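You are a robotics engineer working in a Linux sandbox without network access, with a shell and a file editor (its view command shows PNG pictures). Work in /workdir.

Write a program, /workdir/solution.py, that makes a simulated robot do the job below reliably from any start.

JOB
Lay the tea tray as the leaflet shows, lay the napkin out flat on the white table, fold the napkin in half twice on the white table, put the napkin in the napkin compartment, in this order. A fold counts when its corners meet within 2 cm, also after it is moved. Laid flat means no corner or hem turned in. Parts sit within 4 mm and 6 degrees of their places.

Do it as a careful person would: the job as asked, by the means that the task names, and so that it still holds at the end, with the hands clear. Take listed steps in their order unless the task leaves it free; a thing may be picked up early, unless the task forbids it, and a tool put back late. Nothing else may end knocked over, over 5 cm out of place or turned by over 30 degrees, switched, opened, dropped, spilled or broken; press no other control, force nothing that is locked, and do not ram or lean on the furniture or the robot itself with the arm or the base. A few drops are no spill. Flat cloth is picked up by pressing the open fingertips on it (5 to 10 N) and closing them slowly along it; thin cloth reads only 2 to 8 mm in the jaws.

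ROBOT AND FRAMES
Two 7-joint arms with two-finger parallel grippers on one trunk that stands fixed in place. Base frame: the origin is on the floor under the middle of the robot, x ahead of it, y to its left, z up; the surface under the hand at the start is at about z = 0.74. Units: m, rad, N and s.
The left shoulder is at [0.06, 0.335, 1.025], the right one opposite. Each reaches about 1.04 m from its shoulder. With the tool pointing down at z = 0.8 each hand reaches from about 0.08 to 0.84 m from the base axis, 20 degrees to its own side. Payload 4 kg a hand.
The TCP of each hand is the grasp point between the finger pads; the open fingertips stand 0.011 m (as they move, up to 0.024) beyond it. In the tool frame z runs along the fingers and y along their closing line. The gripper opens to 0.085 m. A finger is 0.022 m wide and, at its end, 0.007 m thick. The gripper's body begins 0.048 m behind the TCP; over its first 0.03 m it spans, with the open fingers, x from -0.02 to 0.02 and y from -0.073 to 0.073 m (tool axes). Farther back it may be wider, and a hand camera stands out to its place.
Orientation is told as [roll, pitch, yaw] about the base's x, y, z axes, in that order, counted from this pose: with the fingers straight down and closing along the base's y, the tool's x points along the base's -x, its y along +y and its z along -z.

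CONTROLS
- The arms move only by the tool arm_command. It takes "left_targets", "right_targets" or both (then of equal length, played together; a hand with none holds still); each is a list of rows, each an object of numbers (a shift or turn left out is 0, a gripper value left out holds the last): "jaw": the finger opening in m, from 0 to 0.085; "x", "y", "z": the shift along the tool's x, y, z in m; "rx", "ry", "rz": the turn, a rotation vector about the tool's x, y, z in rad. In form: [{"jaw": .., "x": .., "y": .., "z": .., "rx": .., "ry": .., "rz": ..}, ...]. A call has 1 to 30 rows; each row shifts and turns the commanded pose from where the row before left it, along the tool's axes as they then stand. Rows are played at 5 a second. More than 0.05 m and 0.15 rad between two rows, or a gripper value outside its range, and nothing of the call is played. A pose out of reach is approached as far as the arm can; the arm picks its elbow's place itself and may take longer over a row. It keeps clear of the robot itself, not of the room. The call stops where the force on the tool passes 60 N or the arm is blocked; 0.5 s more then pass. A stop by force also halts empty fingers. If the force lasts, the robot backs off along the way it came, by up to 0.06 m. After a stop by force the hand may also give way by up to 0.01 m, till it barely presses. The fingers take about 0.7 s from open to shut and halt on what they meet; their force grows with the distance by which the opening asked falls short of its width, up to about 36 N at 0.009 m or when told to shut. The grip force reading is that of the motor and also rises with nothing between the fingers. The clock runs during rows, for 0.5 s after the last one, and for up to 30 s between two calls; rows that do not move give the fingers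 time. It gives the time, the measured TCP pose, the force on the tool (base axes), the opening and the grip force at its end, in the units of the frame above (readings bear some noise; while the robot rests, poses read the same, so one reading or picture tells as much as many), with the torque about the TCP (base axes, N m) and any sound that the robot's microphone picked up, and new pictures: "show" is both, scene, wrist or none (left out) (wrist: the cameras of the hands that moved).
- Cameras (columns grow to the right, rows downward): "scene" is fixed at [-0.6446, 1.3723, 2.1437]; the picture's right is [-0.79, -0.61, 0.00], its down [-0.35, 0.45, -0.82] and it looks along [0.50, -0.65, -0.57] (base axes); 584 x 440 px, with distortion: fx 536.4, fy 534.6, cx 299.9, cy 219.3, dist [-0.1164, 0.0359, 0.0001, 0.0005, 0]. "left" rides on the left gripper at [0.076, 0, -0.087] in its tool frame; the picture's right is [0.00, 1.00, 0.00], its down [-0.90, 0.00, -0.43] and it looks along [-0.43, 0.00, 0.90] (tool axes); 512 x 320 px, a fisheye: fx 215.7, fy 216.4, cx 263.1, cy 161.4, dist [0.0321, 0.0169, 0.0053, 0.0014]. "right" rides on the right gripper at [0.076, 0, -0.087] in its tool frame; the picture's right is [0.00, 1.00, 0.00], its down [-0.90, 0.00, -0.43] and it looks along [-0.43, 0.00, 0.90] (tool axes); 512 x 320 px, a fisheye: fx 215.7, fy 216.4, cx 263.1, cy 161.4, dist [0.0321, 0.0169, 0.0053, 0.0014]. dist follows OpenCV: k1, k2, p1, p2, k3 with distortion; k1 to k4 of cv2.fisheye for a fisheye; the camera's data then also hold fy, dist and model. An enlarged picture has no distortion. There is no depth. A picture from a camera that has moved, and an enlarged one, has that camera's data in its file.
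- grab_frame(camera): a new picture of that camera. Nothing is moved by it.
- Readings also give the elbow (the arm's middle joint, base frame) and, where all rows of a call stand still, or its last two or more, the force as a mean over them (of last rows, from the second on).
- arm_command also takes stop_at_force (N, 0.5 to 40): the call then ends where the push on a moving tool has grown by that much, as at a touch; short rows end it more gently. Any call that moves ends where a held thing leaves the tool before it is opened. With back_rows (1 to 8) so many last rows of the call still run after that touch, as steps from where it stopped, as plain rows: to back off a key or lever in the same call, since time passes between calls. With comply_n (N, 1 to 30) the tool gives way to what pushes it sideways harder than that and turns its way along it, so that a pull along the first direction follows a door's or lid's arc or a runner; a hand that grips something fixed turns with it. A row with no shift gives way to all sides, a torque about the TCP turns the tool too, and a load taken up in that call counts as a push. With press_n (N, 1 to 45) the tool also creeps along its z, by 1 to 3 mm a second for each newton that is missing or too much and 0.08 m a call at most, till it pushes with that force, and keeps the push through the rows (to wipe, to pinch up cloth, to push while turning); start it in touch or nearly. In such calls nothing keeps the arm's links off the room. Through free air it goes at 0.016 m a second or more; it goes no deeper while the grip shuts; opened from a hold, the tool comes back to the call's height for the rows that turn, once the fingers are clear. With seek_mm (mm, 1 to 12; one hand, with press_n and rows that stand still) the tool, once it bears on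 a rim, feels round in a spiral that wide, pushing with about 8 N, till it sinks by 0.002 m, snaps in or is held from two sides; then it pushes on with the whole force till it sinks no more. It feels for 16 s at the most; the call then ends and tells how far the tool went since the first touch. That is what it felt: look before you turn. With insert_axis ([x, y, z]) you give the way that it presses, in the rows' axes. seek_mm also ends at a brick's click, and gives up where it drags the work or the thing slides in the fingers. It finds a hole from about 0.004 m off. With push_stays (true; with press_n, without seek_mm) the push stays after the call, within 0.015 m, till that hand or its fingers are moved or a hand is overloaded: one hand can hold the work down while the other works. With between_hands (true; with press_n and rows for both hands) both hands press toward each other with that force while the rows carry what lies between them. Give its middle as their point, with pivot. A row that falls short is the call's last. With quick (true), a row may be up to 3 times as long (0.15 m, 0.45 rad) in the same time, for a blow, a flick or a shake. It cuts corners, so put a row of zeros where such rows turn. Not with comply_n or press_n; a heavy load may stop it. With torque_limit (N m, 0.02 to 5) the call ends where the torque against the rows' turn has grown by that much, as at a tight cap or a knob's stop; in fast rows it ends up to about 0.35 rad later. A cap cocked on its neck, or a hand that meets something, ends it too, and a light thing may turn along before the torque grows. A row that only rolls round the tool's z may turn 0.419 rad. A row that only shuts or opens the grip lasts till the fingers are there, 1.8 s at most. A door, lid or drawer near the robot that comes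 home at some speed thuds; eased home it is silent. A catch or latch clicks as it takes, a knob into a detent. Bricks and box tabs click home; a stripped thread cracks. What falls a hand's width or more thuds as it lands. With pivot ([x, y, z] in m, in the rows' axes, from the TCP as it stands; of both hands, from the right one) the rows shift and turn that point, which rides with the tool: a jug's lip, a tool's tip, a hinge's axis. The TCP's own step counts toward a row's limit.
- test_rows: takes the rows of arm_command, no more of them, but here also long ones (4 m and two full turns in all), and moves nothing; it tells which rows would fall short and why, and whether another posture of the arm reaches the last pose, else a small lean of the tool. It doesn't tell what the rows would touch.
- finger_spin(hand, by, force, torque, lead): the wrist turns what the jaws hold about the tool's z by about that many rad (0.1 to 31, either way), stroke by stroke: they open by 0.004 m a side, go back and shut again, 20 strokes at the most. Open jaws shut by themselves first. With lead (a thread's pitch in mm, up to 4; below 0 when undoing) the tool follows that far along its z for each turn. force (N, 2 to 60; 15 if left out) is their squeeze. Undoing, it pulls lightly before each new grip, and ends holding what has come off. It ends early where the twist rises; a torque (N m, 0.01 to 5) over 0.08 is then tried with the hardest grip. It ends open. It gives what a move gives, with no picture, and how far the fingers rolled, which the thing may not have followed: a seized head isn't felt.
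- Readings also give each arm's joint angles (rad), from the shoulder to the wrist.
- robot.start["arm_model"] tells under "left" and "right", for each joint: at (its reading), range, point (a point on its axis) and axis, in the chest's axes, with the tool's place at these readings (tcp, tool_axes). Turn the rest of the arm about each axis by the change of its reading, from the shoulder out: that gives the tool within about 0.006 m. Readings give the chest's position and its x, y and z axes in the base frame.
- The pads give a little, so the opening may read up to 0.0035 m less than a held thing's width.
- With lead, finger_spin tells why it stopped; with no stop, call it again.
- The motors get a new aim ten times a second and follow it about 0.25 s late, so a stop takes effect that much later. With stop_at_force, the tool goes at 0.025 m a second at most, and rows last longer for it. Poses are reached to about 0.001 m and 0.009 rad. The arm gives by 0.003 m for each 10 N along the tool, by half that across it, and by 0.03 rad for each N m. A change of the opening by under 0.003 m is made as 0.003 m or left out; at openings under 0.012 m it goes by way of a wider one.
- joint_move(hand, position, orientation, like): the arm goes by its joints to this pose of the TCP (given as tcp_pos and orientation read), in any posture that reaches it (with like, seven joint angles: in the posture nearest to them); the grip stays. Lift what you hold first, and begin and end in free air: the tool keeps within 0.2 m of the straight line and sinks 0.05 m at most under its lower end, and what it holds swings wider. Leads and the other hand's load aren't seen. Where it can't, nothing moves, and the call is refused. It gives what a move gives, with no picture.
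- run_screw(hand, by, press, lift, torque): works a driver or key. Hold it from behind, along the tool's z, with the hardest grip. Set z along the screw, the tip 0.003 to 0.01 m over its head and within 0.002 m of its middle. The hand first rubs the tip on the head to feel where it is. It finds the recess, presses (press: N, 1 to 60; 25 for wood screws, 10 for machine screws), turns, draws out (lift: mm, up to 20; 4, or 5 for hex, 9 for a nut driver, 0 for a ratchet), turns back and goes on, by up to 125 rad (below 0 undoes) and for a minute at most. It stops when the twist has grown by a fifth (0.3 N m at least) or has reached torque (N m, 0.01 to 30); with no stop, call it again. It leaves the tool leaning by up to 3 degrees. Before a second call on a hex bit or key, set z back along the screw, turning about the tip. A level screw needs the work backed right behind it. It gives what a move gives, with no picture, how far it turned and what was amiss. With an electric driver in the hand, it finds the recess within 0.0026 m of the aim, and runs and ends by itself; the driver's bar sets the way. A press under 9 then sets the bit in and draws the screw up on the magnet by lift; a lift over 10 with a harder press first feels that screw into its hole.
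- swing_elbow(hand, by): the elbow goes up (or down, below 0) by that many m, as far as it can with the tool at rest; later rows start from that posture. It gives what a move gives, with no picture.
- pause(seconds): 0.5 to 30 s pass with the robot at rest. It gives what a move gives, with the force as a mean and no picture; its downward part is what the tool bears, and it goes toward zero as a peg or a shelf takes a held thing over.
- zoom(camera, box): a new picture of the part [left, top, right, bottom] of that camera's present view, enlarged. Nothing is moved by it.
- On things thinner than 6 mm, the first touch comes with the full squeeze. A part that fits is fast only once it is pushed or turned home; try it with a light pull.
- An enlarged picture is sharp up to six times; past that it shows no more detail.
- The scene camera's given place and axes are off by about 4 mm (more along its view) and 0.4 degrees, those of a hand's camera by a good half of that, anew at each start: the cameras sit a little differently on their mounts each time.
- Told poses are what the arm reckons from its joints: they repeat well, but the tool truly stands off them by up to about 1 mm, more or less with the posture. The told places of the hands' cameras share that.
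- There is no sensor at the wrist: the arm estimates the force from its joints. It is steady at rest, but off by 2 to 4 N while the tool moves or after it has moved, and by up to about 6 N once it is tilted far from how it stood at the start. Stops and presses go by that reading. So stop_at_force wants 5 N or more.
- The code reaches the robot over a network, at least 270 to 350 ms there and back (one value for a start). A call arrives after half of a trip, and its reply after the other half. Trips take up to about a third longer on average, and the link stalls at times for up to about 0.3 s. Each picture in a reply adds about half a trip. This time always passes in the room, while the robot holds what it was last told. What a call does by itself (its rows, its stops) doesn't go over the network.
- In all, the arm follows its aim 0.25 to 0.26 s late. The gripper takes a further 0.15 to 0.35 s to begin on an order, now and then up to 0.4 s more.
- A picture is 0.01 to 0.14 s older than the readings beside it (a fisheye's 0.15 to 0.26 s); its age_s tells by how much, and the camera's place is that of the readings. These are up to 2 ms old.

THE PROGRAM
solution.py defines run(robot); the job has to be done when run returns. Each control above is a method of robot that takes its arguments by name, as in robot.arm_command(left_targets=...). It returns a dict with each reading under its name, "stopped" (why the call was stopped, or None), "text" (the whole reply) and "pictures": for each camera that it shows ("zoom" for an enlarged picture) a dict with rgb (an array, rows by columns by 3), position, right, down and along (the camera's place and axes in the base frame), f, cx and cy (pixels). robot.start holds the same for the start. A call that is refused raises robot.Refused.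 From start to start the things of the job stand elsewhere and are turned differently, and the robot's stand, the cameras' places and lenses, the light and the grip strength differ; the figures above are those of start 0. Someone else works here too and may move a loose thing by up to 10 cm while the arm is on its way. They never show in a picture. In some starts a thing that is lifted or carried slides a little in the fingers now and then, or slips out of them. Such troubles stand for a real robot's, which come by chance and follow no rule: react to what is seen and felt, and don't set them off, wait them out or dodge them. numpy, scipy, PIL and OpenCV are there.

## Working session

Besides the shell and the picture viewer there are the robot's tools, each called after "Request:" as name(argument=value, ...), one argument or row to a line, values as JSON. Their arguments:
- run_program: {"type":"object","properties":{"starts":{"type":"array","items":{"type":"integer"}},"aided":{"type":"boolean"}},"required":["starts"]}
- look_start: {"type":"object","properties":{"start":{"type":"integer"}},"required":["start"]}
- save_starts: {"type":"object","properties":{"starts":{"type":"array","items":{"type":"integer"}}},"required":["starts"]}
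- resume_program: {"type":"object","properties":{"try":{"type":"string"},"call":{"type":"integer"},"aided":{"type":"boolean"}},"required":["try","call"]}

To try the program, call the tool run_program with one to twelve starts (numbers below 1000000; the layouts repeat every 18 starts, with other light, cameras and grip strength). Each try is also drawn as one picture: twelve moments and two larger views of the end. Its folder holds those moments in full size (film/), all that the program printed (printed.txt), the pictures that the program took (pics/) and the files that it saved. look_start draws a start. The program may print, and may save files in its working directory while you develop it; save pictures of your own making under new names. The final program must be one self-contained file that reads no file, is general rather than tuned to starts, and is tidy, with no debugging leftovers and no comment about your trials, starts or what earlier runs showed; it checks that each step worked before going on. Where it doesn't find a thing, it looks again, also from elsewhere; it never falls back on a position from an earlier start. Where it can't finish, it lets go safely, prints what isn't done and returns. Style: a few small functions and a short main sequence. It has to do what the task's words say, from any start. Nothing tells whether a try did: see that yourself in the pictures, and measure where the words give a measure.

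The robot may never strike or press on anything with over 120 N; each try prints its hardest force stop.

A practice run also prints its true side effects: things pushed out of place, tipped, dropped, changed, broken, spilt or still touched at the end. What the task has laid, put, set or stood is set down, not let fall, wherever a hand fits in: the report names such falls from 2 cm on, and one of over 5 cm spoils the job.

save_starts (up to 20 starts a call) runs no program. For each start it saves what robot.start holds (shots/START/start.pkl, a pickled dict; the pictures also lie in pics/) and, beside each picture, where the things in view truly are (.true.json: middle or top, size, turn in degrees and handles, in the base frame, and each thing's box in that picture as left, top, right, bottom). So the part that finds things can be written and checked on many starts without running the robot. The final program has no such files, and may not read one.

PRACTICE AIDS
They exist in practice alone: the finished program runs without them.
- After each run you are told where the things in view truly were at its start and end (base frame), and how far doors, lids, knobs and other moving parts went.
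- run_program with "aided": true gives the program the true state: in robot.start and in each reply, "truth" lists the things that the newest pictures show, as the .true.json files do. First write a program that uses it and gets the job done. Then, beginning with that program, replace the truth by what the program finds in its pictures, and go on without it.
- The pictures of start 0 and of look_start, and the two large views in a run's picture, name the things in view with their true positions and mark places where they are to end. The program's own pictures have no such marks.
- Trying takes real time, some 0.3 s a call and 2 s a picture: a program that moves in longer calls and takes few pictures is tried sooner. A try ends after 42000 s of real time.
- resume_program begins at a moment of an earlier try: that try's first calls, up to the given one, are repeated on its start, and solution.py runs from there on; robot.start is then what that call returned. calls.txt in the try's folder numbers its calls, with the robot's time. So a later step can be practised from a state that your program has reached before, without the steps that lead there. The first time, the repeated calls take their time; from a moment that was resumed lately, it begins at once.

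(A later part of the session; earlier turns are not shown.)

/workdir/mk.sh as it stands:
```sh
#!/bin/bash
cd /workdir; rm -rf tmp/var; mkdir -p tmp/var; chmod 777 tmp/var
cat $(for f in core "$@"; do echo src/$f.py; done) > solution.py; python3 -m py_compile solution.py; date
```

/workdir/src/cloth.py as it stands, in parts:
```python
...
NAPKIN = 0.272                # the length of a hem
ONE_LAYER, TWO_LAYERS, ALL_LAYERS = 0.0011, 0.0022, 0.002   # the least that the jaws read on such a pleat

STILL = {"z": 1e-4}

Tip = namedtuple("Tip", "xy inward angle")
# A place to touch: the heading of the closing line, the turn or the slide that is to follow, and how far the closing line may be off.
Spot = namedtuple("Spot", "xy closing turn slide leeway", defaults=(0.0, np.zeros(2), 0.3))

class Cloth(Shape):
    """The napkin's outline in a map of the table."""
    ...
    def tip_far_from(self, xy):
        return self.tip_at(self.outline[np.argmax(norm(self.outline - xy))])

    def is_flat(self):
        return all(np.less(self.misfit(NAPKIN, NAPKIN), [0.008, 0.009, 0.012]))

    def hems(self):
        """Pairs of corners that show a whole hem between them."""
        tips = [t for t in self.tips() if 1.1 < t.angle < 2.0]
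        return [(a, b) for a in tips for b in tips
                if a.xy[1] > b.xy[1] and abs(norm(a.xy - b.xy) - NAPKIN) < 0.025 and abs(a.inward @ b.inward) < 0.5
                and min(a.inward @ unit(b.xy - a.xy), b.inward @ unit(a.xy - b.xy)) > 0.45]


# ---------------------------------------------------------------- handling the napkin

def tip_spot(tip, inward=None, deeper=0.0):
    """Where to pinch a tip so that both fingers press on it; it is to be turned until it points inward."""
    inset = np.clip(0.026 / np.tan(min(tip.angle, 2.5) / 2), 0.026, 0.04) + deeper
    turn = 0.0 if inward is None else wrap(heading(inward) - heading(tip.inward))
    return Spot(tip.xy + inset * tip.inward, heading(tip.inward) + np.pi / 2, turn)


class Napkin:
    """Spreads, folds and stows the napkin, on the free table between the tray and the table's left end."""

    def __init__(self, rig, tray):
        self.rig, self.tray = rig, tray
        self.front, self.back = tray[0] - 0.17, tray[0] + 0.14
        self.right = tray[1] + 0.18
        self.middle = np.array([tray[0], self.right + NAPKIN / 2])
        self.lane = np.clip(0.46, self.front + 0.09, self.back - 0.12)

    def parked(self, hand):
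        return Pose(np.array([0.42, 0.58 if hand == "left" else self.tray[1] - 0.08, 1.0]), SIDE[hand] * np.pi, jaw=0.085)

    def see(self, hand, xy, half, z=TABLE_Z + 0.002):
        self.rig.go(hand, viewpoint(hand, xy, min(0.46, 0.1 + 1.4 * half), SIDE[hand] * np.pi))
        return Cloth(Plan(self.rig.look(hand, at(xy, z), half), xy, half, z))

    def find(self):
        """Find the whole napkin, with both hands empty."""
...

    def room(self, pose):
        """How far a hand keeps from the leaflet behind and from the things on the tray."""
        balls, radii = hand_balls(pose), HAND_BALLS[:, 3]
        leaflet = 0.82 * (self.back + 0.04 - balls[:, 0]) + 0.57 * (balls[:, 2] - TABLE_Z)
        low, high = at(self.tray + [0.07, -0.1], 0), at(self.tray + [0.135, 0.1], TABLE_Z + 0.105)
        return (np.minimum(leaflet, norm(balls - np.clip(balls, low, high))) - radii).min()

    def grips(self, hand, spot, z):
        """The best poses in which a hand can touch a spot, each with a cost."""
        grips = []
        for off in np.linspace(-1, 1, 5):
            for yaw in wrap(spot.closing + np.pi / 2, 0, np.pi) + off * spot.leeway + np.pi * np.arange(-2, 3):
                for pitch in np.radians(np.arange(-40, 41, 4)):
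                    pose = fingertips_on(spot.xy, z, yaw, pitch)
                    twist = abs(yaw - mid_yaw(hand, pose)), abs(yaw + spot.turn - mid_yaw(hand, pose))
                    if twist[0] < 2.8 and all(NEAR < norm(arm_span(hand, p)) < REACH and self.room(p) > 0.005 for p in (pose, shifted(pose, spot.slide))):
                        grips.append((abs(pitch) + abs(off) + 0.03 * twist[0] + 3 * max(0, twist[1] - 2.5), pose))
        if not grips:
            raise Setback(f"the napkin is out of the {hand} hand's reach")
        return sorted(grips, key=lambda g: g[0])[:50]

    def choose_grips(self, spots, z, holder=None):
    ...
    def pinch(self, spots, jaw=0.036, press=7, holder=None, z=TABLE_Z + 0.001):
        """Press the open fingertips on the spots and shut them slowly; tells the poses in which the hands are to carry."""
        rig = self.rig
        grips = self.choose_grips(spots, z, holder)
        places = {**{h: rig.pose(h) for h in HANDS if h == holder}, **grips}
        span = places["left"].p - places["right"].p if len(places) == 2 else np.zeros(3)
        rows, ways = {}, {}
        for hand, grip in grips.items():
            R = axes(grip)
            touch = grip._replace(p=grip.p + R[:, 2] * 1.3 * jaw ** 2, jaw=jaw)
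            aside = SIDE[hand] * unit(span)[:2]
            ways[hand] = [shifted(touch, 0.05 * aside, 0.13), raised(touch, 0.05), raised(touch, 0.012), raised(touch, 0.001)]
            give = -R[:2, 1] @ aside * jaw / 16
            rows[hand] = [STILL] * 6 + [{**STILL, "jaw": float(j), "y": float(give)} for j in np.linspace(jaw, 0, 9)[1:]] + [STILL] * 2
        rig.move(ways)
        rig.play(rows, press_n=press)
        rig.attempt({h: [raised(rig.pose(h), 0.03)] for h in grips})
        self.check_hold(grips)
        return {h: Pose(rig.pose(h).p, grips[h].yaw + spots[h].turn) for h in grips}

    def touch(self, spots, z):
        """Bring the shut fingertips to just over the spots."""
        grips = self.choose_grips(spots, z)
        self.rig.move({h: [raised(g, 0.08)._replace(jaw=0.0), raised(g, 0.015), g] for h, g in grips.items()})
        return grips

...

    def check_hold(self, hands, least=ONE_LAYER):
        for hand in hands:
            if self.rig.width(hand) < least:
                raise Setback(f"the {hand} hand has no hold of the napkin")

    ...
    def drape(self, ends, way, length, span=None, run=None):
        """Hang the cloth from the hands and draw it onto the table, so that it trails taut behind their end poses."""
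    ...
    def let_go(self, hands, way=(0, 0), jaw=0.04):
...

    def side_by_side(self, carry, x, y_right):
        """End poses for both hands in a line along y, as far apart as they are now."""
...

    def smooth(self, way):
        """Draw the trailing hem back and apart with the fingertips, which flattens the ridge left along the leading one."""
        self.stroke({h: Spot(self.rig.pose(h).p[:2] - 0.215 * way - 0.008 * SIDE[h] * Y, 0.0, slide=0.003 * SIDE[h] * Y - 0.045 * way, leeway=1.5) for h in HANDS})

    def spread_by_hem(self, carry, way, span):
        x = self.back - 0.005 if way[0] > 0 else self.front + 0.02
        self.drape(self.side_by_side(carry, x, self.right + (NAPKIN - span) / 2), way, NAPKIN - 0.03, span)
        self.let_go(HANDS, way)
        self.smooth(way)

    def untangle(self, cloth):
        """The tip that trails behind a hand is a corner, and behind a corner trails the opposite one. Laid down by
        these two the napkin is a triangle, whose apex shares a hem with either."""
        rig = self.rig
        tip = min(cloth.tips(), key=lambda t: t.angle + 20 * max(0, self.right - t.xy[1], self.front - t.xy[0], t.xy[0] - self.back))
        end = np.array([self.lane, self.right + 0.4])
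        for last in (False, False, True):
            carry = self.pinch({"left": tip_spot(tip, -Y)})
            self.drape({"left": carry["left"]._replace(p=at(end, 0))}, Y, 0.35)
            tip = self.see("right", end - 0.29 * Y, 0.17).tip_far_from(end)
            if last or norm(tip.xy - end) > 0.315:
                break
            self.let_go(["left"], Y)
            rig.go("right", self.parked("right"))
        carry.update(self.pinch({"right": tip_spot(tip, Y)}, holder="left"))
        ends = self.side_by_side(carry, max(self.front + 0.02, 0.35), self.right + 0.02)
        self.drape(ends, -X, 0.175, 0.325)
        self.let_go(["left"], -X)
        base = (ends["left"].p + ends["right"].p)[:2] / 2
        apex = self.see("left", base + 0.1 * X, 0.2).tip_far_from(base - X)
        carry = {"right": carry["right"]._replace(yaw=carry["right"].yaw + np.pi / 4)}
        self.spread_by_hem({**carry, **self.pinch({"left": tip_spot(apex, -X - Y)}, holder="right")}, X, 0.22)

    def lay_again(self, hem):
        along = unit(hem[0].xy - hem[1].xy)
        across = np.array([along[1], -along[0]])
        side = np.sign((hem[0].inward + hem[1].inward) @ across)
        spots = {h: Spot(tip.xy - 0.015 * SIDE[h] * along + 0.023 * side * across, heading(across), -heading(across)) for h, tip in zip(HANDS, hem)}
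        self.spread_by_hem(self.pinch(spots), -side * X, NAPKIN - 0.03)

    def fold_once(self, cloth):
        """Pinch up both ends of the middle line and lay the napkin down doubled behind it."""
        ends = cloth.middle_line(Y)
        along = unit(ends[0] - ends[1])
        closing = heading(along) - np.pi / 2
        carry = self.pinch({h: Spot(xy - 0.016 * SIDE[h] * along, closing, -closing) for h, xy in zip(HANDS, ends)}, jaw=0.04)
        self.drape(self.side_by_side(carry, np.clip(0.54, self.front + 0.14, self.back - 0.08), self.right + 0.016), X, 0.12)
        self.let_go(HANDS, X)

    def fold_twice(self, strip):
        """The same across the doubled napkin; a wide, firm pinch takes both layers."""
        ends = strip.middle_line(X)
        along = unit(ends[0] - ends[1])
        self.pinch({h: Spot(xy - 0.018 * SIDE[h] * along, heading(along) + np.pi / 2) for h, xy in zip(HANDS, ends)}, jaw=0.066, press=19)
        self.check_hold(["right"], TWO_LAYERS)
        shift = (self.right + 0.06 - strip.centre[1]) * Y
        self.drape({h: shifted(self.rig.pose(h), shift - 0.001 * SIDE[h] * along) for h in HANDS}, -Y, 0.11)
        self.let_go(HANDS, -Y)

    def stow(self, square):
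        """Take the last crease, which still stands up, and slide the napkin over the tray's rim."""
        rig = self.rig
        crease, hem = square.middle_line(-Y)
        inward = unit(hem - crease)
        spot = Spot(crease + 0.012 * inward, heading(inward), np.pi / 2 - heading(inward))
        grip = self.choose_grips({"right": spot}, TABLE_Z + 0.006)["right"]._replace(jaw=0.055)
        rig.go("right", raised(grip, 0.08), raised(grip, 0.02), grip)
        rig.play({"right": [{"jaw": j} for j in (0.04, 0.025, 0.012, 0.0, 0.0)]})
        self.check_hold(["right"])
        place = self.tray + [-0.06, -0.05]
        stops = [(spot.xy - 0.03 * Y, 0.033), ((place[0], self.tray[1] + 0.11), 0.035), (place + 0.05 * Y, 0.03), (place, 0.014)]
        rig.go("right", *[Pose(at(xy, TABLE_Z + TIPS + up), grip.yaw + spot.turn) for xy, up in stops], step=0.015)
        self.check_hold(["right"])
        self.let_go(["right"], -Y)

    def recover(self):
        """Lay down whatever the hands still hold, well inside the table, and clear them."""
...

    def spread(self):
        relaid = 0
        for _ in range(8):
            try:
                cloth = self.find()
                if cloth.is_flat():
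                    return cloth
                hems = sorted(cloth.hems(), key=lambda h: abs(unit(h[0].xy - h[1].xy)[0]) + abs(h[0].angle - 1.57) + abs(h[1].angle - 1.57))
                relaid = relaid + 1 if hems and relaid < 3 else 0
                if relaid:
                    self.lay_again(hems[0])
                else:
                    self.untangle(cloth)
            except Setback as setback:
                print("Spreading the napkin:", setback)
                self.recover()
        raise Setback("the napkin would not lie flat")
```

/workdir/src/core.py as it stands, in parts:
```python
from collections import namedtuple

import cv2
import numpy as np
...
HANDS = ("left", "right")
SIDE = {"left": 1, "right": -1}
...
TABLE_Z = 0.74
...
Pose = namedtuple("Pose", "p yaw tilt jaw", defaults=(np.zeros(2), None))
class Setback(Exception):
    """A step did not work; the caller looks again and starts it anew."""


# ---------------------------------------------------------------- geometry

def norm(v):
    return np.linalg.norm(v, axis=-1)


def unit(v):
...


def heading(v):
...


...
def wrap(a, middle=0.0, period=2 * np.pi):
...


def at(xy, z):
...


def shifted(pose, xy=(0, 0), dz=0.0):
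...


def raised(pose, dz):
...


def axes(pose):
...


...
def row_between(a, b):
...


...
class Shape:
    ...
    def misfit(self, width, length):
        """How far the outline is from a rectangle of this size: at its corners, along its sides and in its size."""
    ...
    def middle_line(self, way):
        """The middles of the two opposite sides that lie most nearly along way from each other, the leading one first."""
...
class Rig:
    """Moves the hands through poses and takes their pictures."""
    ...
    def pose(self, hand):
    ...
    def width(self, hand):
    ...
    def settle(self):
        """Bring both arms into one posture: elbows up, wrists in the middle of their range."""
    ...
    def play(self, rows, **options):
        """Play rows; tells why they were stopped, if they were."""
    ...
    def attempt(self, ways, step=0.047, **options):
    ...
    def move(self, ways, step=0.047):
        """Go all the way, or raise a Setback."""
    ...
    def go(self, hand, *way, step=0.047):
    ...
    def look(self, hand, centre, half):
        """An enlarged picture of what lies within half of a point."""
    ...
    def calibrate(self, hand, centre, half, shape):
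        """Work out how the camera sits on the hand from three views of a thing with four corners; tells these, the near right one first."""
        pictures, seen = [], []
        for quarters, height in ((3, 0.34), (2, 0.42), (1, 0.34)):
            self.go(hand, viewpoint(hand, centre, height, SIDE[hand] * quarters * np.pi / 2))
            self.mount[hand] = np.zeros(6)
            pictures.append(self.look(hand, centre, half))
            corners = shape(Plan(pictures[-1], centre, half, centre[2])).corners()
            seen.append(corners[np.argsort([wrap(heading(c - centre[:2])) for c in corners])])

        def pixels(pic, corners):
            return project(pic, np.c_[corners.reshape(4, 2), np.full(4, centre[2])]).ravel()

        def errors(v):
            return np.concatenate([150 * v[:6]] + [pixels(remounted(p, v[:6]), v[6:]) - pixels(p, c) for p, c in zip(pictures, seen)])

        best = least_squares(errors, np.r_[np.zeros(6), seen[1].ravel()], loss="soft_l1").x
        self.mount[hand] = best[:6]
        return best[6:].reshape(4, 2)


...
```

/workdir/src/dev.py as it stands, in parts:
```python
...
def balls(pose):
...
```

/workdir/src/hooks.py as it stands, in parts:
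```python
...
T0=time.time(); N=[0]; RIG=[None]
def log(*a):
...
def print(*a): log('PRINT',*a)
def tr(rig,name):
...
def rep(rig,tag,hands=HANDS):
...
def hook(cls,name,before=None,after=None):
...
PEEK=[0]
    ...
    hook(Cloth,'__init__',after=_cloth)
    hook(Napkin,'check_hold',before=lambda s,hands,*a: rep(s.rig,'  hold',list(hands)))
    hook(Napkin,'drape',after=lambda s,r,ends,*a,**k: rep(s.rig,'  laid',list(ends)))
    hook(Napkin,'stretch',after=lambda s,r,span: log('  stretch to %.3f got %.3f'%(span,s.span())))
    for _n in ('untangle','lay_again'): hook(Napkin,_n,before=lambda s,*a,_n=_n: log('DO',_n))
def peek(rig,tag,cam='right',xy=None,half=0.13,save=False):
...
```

View /workdir/tmp/a.png

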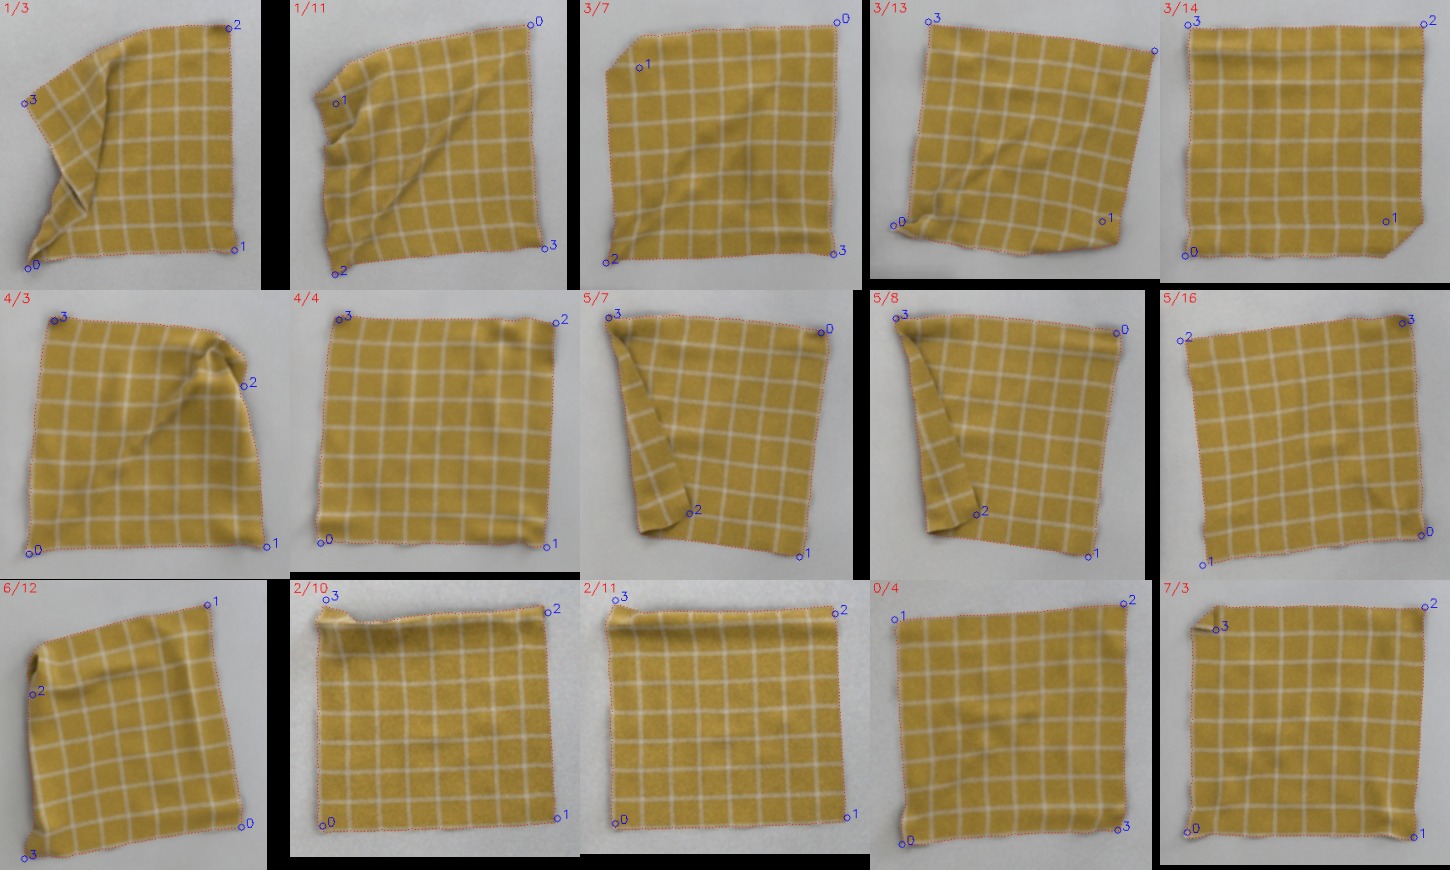

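```bash
cd /workdir; python3 - <<'E'
c=open('src/cloth.py').read()
c=c.replace('''ONE_LAYER, TWO_LAYERS, ALL_LAYERS = 0.0011, 0.0022, 0.002   # the least that the jaws read on such a pleat''','''ONE_LAYER, TWO_LAYERS = 0.0011, 0.0026   # the least that the jaws read on such a pleat''')
a=c.index('    def is_flat'); b=c.index('\n\n# ---------------------------------------------------------------- handling')
c=c[:a]+'''    def is_flat(self):
        return all(np.less(self.misfit(NAPKIN, NAPKIN), [0.007, 0.009, 0.013]))

    def dog_ear(self):
        """If all that is amiss is a short corner: where it belongs, the way inward from there, and how short it is."""
        corners = self.corners()
        gaps = [norm(self.outline - c).min() for c in corners]
        if 0.007 <= max(gaps) < 0.045 and self.misfit(NAPKIN, NAPKIN)[2] < 0.016 and self.area > 0.88 * NAPKIN ** 2:
            corner = corners[np.argmax(gaps)]
            return corner, unit(corners.mean(0) - corner), max(gaps)

    def hems(self):
        """Pairs of corners that show a whole hem between them, each with a cost: a flap falls open when it hangs far below the hem."""
        tips = [t for t in self.tips() if 0.7 < t.angle < 2.1][:6]
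        hems = []
        for a, b in permutations(tips, 2):
            along = unit(a.xy - b.xy)
            inward = np.array([along[1], -along[0]])
            inward *= np.sign((self.centre - a.xy) @ inward)
            beyond = -((self.outline - a.xy) @ inward).min()
            if abs(norm(a.xy - b.xy) - NAPKIN) < 0.03 and beyond < 0.02 and along[1] > -0.4:
                share = min(self.area / NAPKIN ** 2, 0.95)
                missing = (0.5 - share * ((self.centre - a.xy) @ inward) / NAPKIN) / (1 - share)
                hems.append((abs(a.angle - 1.57) + abs(b.angle - 1.57) + 0.2 * abs(heading(along) - np.pi / 2) - 2 * np.clip(missing, 0, 1), Hem(a.xy, b.xy, inward)))
        return hems
'''+c[b:]
c=c.replace('''Tip = namedtuple("Tip", "xy inward angle")
''','''Tip = namedtuple("Tip", "xy inward angle")
Hem = namedtuple("Hem", "left right inward")
''')
c=c.replace("self.front, self.back = tray[0] - 0.17, tray[0] + 0.14","self.front, self.back = tray[0] - 0.17, min(tray[0] + 0.15, 0.7)")
c=c.replace("self.middle = np.array([tray[0], self.right + NAPKIN / 2])","self.middle = np.array([self.back - NAPKIN / 2, self.right + NAPKIN / 2])")
c=c.replace("leaflet = 0.82 * (self.back + 0.04 - balls[:, 0])","leaflet = 0.82 * (self.tray[0] + 0.18 - balls[:, 0])")
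c=c.replace("        self.lane = np.clip(0.46, self.front + 0.09, self.back - 0.12)\n","        self.lane = np.clip(0.46, self.front + 0.09, self.back - 0.12)\n        self.last_hem = None\n")
a=c.index('    def touch(self'); b=c.index('    def check_hold')
c=c[:a]+'''    def touch(self, spots, z, jaw=0.0):
        """Bring the fingertips to just over the spots."""
        grips = {h: raised(g, -1.5 * jaw ** 2)._replace(jaw=jaw) for h, g in self.choose_grips(spots, z).items()}
        self.rig.move({h: [raised(g, 0.08), raised(g, 0.015), g] for h, g in grips.items()})
        return grips

    def lift_off(self, hands):
        self.rig.attempt({h: [raised(self.rig.pose(h), 0.08)] for h in hands})

    def turn_out(self, corner, inward, gap):
        """While one hand pins the napkin, brush a turned-in corner outward and crimp its crease the other way."""
        rig = self.rig
        hand, other = HANDS if inward[1] < 0 else HANDS[::-1]
        slide = -(gap + 0.035) * inward
        start = corner + gap * inward - slide
        grip = self.touch({hand: Spot(start, heading(inward), slide=slide), other: Spot(start + 0.13 * inward, 0.0, leeway=1.5)}, TABLE_Z + 0.0042, 0.024)[hand]
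        rig.play({other: [STILL] * 5}, press_n=10, push_stays=True)
        rig.attempt({hand: [grip, shifted(grip, slide)]}, step=0.008)
        give = float(axes(grip)[:2, 1] @ inward) * -0.0015
        rig.play({hand: [STILL] * 5 + [{"jaw": jaw, "y": give} for jaw in (0.021, 0.018, 0.015, 0.012)] + [STILL] * 3}, press_n=7)
        self.lift_off(HANDS)

'''+c[b:]
a=c.index('    def smooth(self'); b=c.index('    def fold_once')
c=c[:a]+'''    def smooth(self, way):
        """Draw the trailing hem back with the fingertips, which flattens the ridge left along the leading one."""
        spots = {h: Spot(self.rig.pose(h).p[:2] - 0.215 * way - 0.008 * SIDE[h] * Y, 0.0, slide=0.003 * SIDE[h] * Y - 0.035 * way, leeway=1.5) for h in HANDS}
        grips = self.touch(spots, TABLE_Z + 0.003, 0.02)
        self.rig.play({h: [STILL] * 4 + [row_between(g, shifted(g, spots[h].slide / 7))] * 7 for h, g in grips.items()}, press_n=5)
        self.lift_off(HANDS)

    def spread_by_hem(self, carry, way, span):
        x = self.back - 0.005 if way[0] > 0 else max(self.front + 0.01, self.back - NAPKIN - 0.01)
        self.last_hem = -way
        self.drape(self.side_by_side(carry, x, self.right + (NAPKIN - span) / 2), way, NAPKIN - 0.03, span)
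        self.let_go(HANDS, way)
        self.smooth(way)

    def take_tip(self, hand, look, inward, holder=None, depths=(0.0, 0.012, 0.024), most=1.0):
        """Pinch the tip that look finds; after a miss, or a hold thicker than most, again and farther in."""
        for deeper in depths:
            carry = self.pinch({hand: tip_spot(look(), inward, deeper)}, holder=holder)
            if ONE_LAYER <= self.rig.width(hand) < most:
                return carry
            self.rig.go(hand, raised(self.rig.pose(hand), -0.02))
            self.let_go([hand])
        raise Setback(f"the {hand} hand could not take a corner")

    def untangle(self):
        """The tip that trails behind a hand is a corner, and behind a corner trails the opposite one. Laid down by
        these two the napkin is a triangle, whose apex shares a hem with either."""
        rig = self.rig
        end = np.array([self.lane, self.right + 0.4])

        def handiest():
            return min(self.find().tips(), key=lambda t: t.angle + 20 * max(0, self.right - t.xy[1], self.front - t.xy[0], t.xy[0] - self.back))

        def trailing():
            return self.see("right", end - 0.26 * Y, 0.19).tip_far_from(end)

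        def apex():
            return self.see("left", base + 0.1 * X, 0.2).tip_far_from(base - X)

        for last in (False, False, True):
            self.drape({"left": self.take_tip("left", handiest, -Y)["left"]._replace(p=at(end, 0))}, Y, 0.35)
            if last or norm(trailing().xy - end) > 0.315:
                break
            self.let_go(["left"], Y)
        carry = {"left": rig.pose("left")._replace(tilt=np.zeros(2)), **self.take_tip("right", trailing, Y, "left")}
        ends = self.side_by_side(carry, max(self.front + 0.02, 0.35), self.right + 0.02)
        self.drape(ends, -X, 0.175, 0.325)
        self.let_go(["left"], -X)
        base = (ends["left"].p + ends["right"].p)[:2] / 2
        carry = {"right": carry["right"]._replace(yaw=carry["right"].yaw + np.pi / 4)}
        carry.update(self.take_tip("left", apex, -X - Y, "right", (0.012, 0.034, 0.05), TWO_LAYERS))
        self.spread_by_hem(carry, X, 0.22)

    def lay_again(self, hem, turn_over):
        along = unit(hem.left - hem.right)
        across = np.array([along[1], -along[0]])
        spots = {h: Spot(xy - 0.015 * SIDE[h] * along + 0.023 * hem.inward, heading(across), -heading(across)) for h, xy in zip(HANDS, hem)}
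        self.last_hem = hem.inward
        carry = self.pinch(spots)
        self.check_hold(HANDS)
        self.spread_by_hem(carry, np.sign(hem.inward @ across) * (X if turn_over else -X), NAPKIN - 0.03)

    def lay_by_best_hem(self, cloth, turn_over):
        """Lay the napkin out anew by the best hem in reach; tells whether there was one."""
        held = np.zeros(2) if self.last_hem is None else self.last_hem
        for _, hem in sorted(cloth.hems(), key=lambda h: h[0] + (h[1].inward @ held > 0.7)):
            try:
                self.lay_again(hem, turn_over)
                return True
            except OutOfReach:
                continue
        return False

'''+c[b:]
c=c.replace('''raise Setback(f"the napkin is out of the {hand} hand's reach")''','''raise OutOfReach(f"the napkin is out of the {hand} hand's reach")''')
c=c.replace('''        rig.attempt({h: [raised(rig.pose(h), 0.03)] for h in grips})
        self.check_hold(grips)
        return {h: Pose(rig.pose(h).p, grips[h].yaw + spots[h].turn) for h in grips}''','''        rig.attempt({h: [raised(rig.pose(h), 0.03)] for h in grips})
        return {h: Pose(rig.pose(h).p, wrap(spots[h].closing + np.pi / 2, grips[h].yaw, np.pi) + spots[h].turn) for h in grips}''')
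a=c.index('    def fold_once'); b=c.index('    def stow')
c=c[:a]+'''    def fold_once(self, cloth):
        """Pinch up both ends of the middle line and lay the napkin down doubled behind it. The half that ends
        beneath loses a little in the crease, and is left that much longer."""
        ends = cloth.middle_line(Y)
        along = unit(ends[0] - ends[1])
        closing = heading(along) - np.pi / 2
        carry = self.pinch({h: Spot(xy - 0.016 * SIDE[h] * along - 0.002 * X, closing, -closing, leeway=0) for h, xy in zip(HANDS, ends)}, jaw=0.04)
        self.check_hold(HANDS)
        self.drape(self.side_by_side(carry, np.clip(0.54, self.front + 0.14, self.back - 0.08), self.right + 0.016), X, 0.12)
        self.let_go(HANDS, X)

    def fold_twice(self, strip):
        """The same across the doubled napkin; a wide, firm pinch takes both layers."""
        ends = strip.middle_line(X)
        along = unit(ends[0] - ends[1])
        self.pinch({h: Spot(xy - 0.018 * SIDE[h] * along + 0.0065 * Y, heading(along) + np.pi / 2, leeway=0) for h, xy in zip(HANDS, ends)}, jaw=0.066, press=19)
        self.check_hold(HANDS)
        shift = (self.right + 0.06 - strip.centre[1]) * Y
        self.drape({h: shifted(self.rig.pose(h), shift - 0.001 * SIDE[h] * along) for h in HANDS}, -Y, 0.11)
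        self.let_go(HANDS, -Y)

'''+c[b:]
a=c.index('    def spread(self')
c=c[:a]+'''    def spread(self):
        """Work on the napkin till it is seen to lie flat."""
        relaid, mended = 0, []
        for _ in range(TRIES):
            try:
                cloth = self.find()
                if cloth.is_flat():
                    return cloth
                ear = cloth.dog_ear()
                if ear and len(mended) < 3 and not any(norm(ear[0] - m[0]) < 0.08 and ear[2] > m[2] - 0.003 for m in mended):
                    mended.append(ear)
                    self.turn_out(*ear)
                    continue
                relaid, mended = relaid + 1, []
                if relaid > 4 or cloth.area < 0.4 * NAPKIN ** 2 or not self.lay_by_best_hem(cloth, turn_over=bool(ear)):
                    relaid = 0
                    self.untangle()
            except Setback as setback:
                print("Spreading the napkin:", setback)
                self.recover()
        raise Setback("the napkin would not lie flat")
'''
c=c.replace('STILL = {"z": 1e-4}\n','STILL = {"z": 1e-4}\nTRIES = 8\n')
open('src/cloth.py','w').write(c)
s=open('src/core.py').read()
s=s.replace("from collections import namedtuple\n","from collections import namedtuple\nfrom itertools import permutations\n")
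s=s.replace('''starts it anew."""
''','''starts it anew."""


class OutOfReach(Setback):
    """No hand pose was found for a step; nothing has moved."""
''')
s=s.replace('''            seen.append(corners[np.argsort([wrap(heading(c - centre[:2])) for c in corners])])''','''            seen.append(corners[np.argsort([wrap(heading(c - centre[:2])) for c in corners])])''')
open('src/core.py','w').write(s)
h=open('src/hooks.py').read()
h=h.replace("for _n in ('untangle','lay_again'): hook(Napkin,_n,before=lambda s,*a,_n=_n: log('DO',_n))","""for _n in ('untangle','lay_again','turn_out','fold_once','fold_twice','stow'): hook(Napkin,_n,before=lambda s,*a,_n=_n: log('DO',_n,'real %.0f'%(time.time()-T0),*([np.round(a[0].inward,1).tolist(),a[1]] if _n=='lay_again' else [])))
    hook(Napkin,'pinch',after=lambda s,r,spots,**k: rep(s.rig,'  pinched',list(spots)))""")
h=h.replace("    hook(Napkin,'check_hold',before=lambda s,hands,*a: rep(s.rig,'  hold',list(hands)))\n","")
open('src/hooks.py','w').write(h)
E
cat > src/m3.py <<'E'
def run(robot):
    rig = Rig(robot)
    tray=np.array(tr(rig,'white table')['top'][:2])-[0.14,0.2]
    rig.settle()
    nap=Napkin(rig,tray)
    try:
        cloth=nap.spread()
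        log('FLAT')
        rig.calibrate('left',at(cloth.centre,TABLE_Z+0.002),0.2,Cloth)
        cloth=nap.find()
        c=np.array(tr(rig,'napkin')['own_corners'])[:,:2]
        log('seen-true centre',np.round(1000*(cloth.corners().mean(0)-c.mean(0)),1),np.round(1000*rig.mount['left'],1))
        nap.fold_once(cloth)
        strip=nap.find()
        PEEK[0]=1
        nap.fold_twice(strip)
        PEEK[0]=0
        rig.go('right',nap.parked('right'))
        sq=nap.see('left',np.array([strip.centre[0],nap.right+0.12]),0.14)
        rig.go('left',nap.parked('left'))
        nap.stow(sq)
        nap.see('right',nap.tray-0.06*X,0.17)
    except Setback as e:
        log('SETBACK',e)
    rep(rig,'end')
E
cat > tmp/hems.py <<'E'
import sys,numpy as np,cv2
sys.path.insert(0,'/workdir'); import lib
globals().update(lib.src('core','cloth'))
class P: pass
for s,v in ((1,3),(1,11),(3,7),(3,13),(3,14),(4,3),(4,4),(5,7),(5,16),(6,12),(2,10),(2,11),(0,4),(7,3),(0,3),(6,4),(3,4)):
    im=cv2.imread(f'runs/030_start{s}/v{v:02d}.png'); im=cv2.medianBlur(im,5)[...,::-1]/170.
    p=P(); p.res=0.001; p.xy=np.stack(np.meshgrid(np.arange(im.shape[0]),np.arange(im.shape[1]),indexing='ij'),-1)*0.001; p.colours=lambda im=im: im
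    c=Cloth(p); e=c.dog_ear()
    print(s,v,c.is_flat(),e and round(e[2],3),[('%.1f'%k,np.round(h.inward).astype(int).tolist()) for k,h in sorted(c.hems(),key=lambda h:h[0])])
E
python3 tmp/hems.py; ./mk.sh cloth hooks m3; sed -n 1,200p mock.py | head -70
```

```text
1 3 False None [('-0.9', [0, -1]), ('-0.6', [-1, 0]), ('-0.3', [0, -1])]
1 11 False None [('-1.1', [-1, 0]), ('-1.0', [0, -1]), ('-0.4', [0, -1])]
3 7 False None [('-1.0', [-1, 0]), ('-0.8', [0, -1]), ('-0.8', [0, -1])]
3 13 False None [('-1.6', [1, 0]), ('-0.4', [0, 1]), ('-0.3', [0, 1])]
3 14 False 0.023 [('-1.2', [1, 0]), ('-0.5', [0, 1]), ('-0.5', [0, 1])]
4 3 False None [('-1.5', [-1, 0]), ('-0.9', [0, 1]), ('-0.8', [0, 1])]
4 4 True None [('-1.2', [-1, 0]), ('-0.6', [0, -1]), ('-0.6', [0, -1])]
5 7 False None [('-1.1', [1, 0]), ('-0.8', [0, -1]), ('-0.8', [0, -1])]
5 16 False 0.009 [('-0.6', [-1, 0]), ('-0.4', [0, 1]), ('0.2', [0, 1])]
6 12 False None [('-1.1', [-1, 0]), ('-0.7', [0, -1]), ('-0.1', [0, -1])]
2 10 False None [('-1.3', [-1, 0]), ('-0.8', [0, 1]), ('-0.8', [1, 0]), ('-0.8', [0, 1]), ('-0.4', [0, -1]), ('0.2', [0, -1])]
2 11 False None [('-1.4', [-1, 0]), ('-0.6', [1, 0]), ('-0.5', [0, 1]), ('-0.5', [0, -1]), ('0.1', [0, 1]), ('0.1', [0, -1])]
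0 4 True None [('-1.3', [1, 0]), ('-0.5', [0, 1]), ('0.1', [0, 1])]
7 3 False 0.018 [('-0.8', [0, -1]), ('-0.8', [0, -1]), ('-0.2', [-1, 0])]
0 3 False None [('-0.5', [-1, 1])]
6 4 False None [('-1.1', [-1, 0]), ('-0.8', [0, -1]), ('-0.2', [0, -1])]
3 4 False None []
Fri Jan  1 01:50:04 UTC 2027
"""Kinematic stand-in: checks row limits, reach and joint ranges; replays one picture."""
import pickle,json,numpy as np,sys,glob,cv2
from scipy.spatial.transform import Rotation as Ro
DOWN=np.diag([-1.,1,-1])
class Mock:
    class Refused(Exception): pass
    def __init__(s,start):
        d=pickle.load(open(f'/workdir/shots/{start}/start.pkl','rb')); s.start=d; s.m=d['arm_model']
        T={}
        for c in ('scene','left','right'):
            for t in json.load(open(f'/workdir/shots/{start}/pics/000_{c}.true.json'))['things']: T[t['name']]=t
        d['truth']=list(T.values()); s.q={h:np.array(s.m[h]['at']) for h in ('left','right')}; s.jaw={'left':.085,'right':.085}; s.t=0
    def fk(s,h,q):
        m=s.m[h]; R=np.eye(3); p=np.zeros(3); P=[];A=[]
        for i in range(7):
            a=np.array(m['axis'][i]); a=a/np.linalg.norm(a); o=np.array(m['point'][i])
            P.append(R@o+p); A.append(R@a)
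            Q=Ro.from_rotvec(a*(q[i]-m['at'][i])).as_matrix(); p=p+R@(o-Q@o); R=R@Q
        z=np.array([0,0,1.025])
        return R@m['tcp']+p+z, Ro.from_matrix(R@np.array(m['tool_axes']).T).as_matrix(), np.array(P)+z, np.array(A)
    def ik(s,h,p,R,q):
        lo,hi=np.array(s.m[h]['range']).T
        for _ in range(40):
            c,S,P,A=s.fk(h,q); e=np.r_[p-c,0.3*Ro.from_matrix(R@S.T).as_rotvec()]
            if np.linalg.norm(e)<2e-4: break
            J=np.vstack([np.cross(A,c-P).T,0.3*A.T]); dq=J.T@np.linalg.solve(J@J.T+1e-4*np.eye(6),e)
            free=~(((q+dq)>hi)|((q+dq)<lo))
            if not free.all(): J=J*free; dq=J.T@np.linalg.solve(J@J.T+1e-4*np.eye(6),e)
            q=np.clip(q+dq*min(1,0.3/abs(dq).max()),lo,hi)
        return q,np.linalg.norm(e)
    def reply(s,text=''):
        r={'stopped':None,'text':text,'time':round(s.t,1),'truth':s.start['truth'],'pictures':{}}
        for h in s.q:
            p,R,P,A=s.fk(h,s.q[h]); r[h+'_tcp_pos']=p.round(4).tolist(); r[h+'_orientation']=Ro.from_matrix(R@DOWN).as_euler('xyz').round(4).tolist()
            r[h+'_gripper_width']=max(s.jaw[h],0.003); r[h+'_joint angles']=s.q[h].round(2).tolist(); r[h+'_contact_force']=[0,0,0]; r[h+'_elbow']=P[3].round(3).tolist()
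        return r
    def arm_command(s,left_targets=None,right_targets=None,**k):
        for h,rows in (('left',left_targets),('right',right_targets)):
            if not rows: continue
            assert len(rows)<=30; p,R=s.fk(h,s.q[h])[:2]
            for i,r in enumerate(rows):
                d=np.array([r.get(a,0) for a in 'xyz']); w=np.array([r.get('r'+a,0) for a in 'xyz']); f=3 if k.get('quick') else 1
                assert np.linalg.norm(d)<=.05*f and np.linalg.norm(w)<=.15*f,(d,w)
                p=p+R@d; R=R@Ro.from_rotvec(w).as_matrix(); s.jaw[h]=r.get('jaw',s.jaw[h])
                s.q[h],e=s.ik(h,p,R,s.q[h])
                lo,hi=np.array(s.m[h]['range']).T
                if e>2e-3 or ((s.q[h]>hi-.01)|(s.q[h]<lo+.01)).any(): print('MOCK limit t=%.0f'%s.t,h,'row',i,p.round(3),round(e,3),s.q[h].round(2))
        if k.get('press_n'): pass
        s.t+=len(left_targets or right_targets)*.2+.9
        return s.reply()
    def joint_move(s,hand,position,orientation,like=None):
        s.q[hand],e=s.ik(hand,np.array(position),Ro.from_euler('xyz',orientation).as_matrix()@DOWN,np.array(like)); s.t+=3
        return s.reply()
    def swing_elbow(s,hand,by): return s.reply()
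    def pause(s,seconds): return s.reply()
    def grab_frame(s,camera): return s.reply()
    def zoom(s,camera,box):
        r=s.reply(); p,R=s.fk(camera,s.q[camera])[:2]; o=p+R@[0.076,0,-0.087]
        im=np.full((512,512,3),170,np.uint8); k=int(0.07/(o[2]-0.74)*300)
        cv2.fillPoly(im,[np.array([[256-k,256],[256,256-k],[256+k,256],[256,256+k]])],(150,110,30))
        r['pictures']={'zoom':dict(rgb=im,position=o,right=np.array([0,-1.,0]),down=np.array([-1.,0,0]),along=np.array([0,0,-1.]),f=300,cx=256,cy=256)}; return r
if __name__=='__main__':
    import os,runpy
    os.makedirs('/workdir/tmp/mock',exist_ok=True); os.chdir('/workdir/tmp/mock')
    for st in sys.argv[1:]:
        if os.path.exists('log.txt'): os.remove('log.txt')
        print('== start',st); runpy.run_path('/workdir/solution.py')['run'](Mock(int(st)))
        if os.path.exists('log.txt'): print(open('log.txt').read())
```

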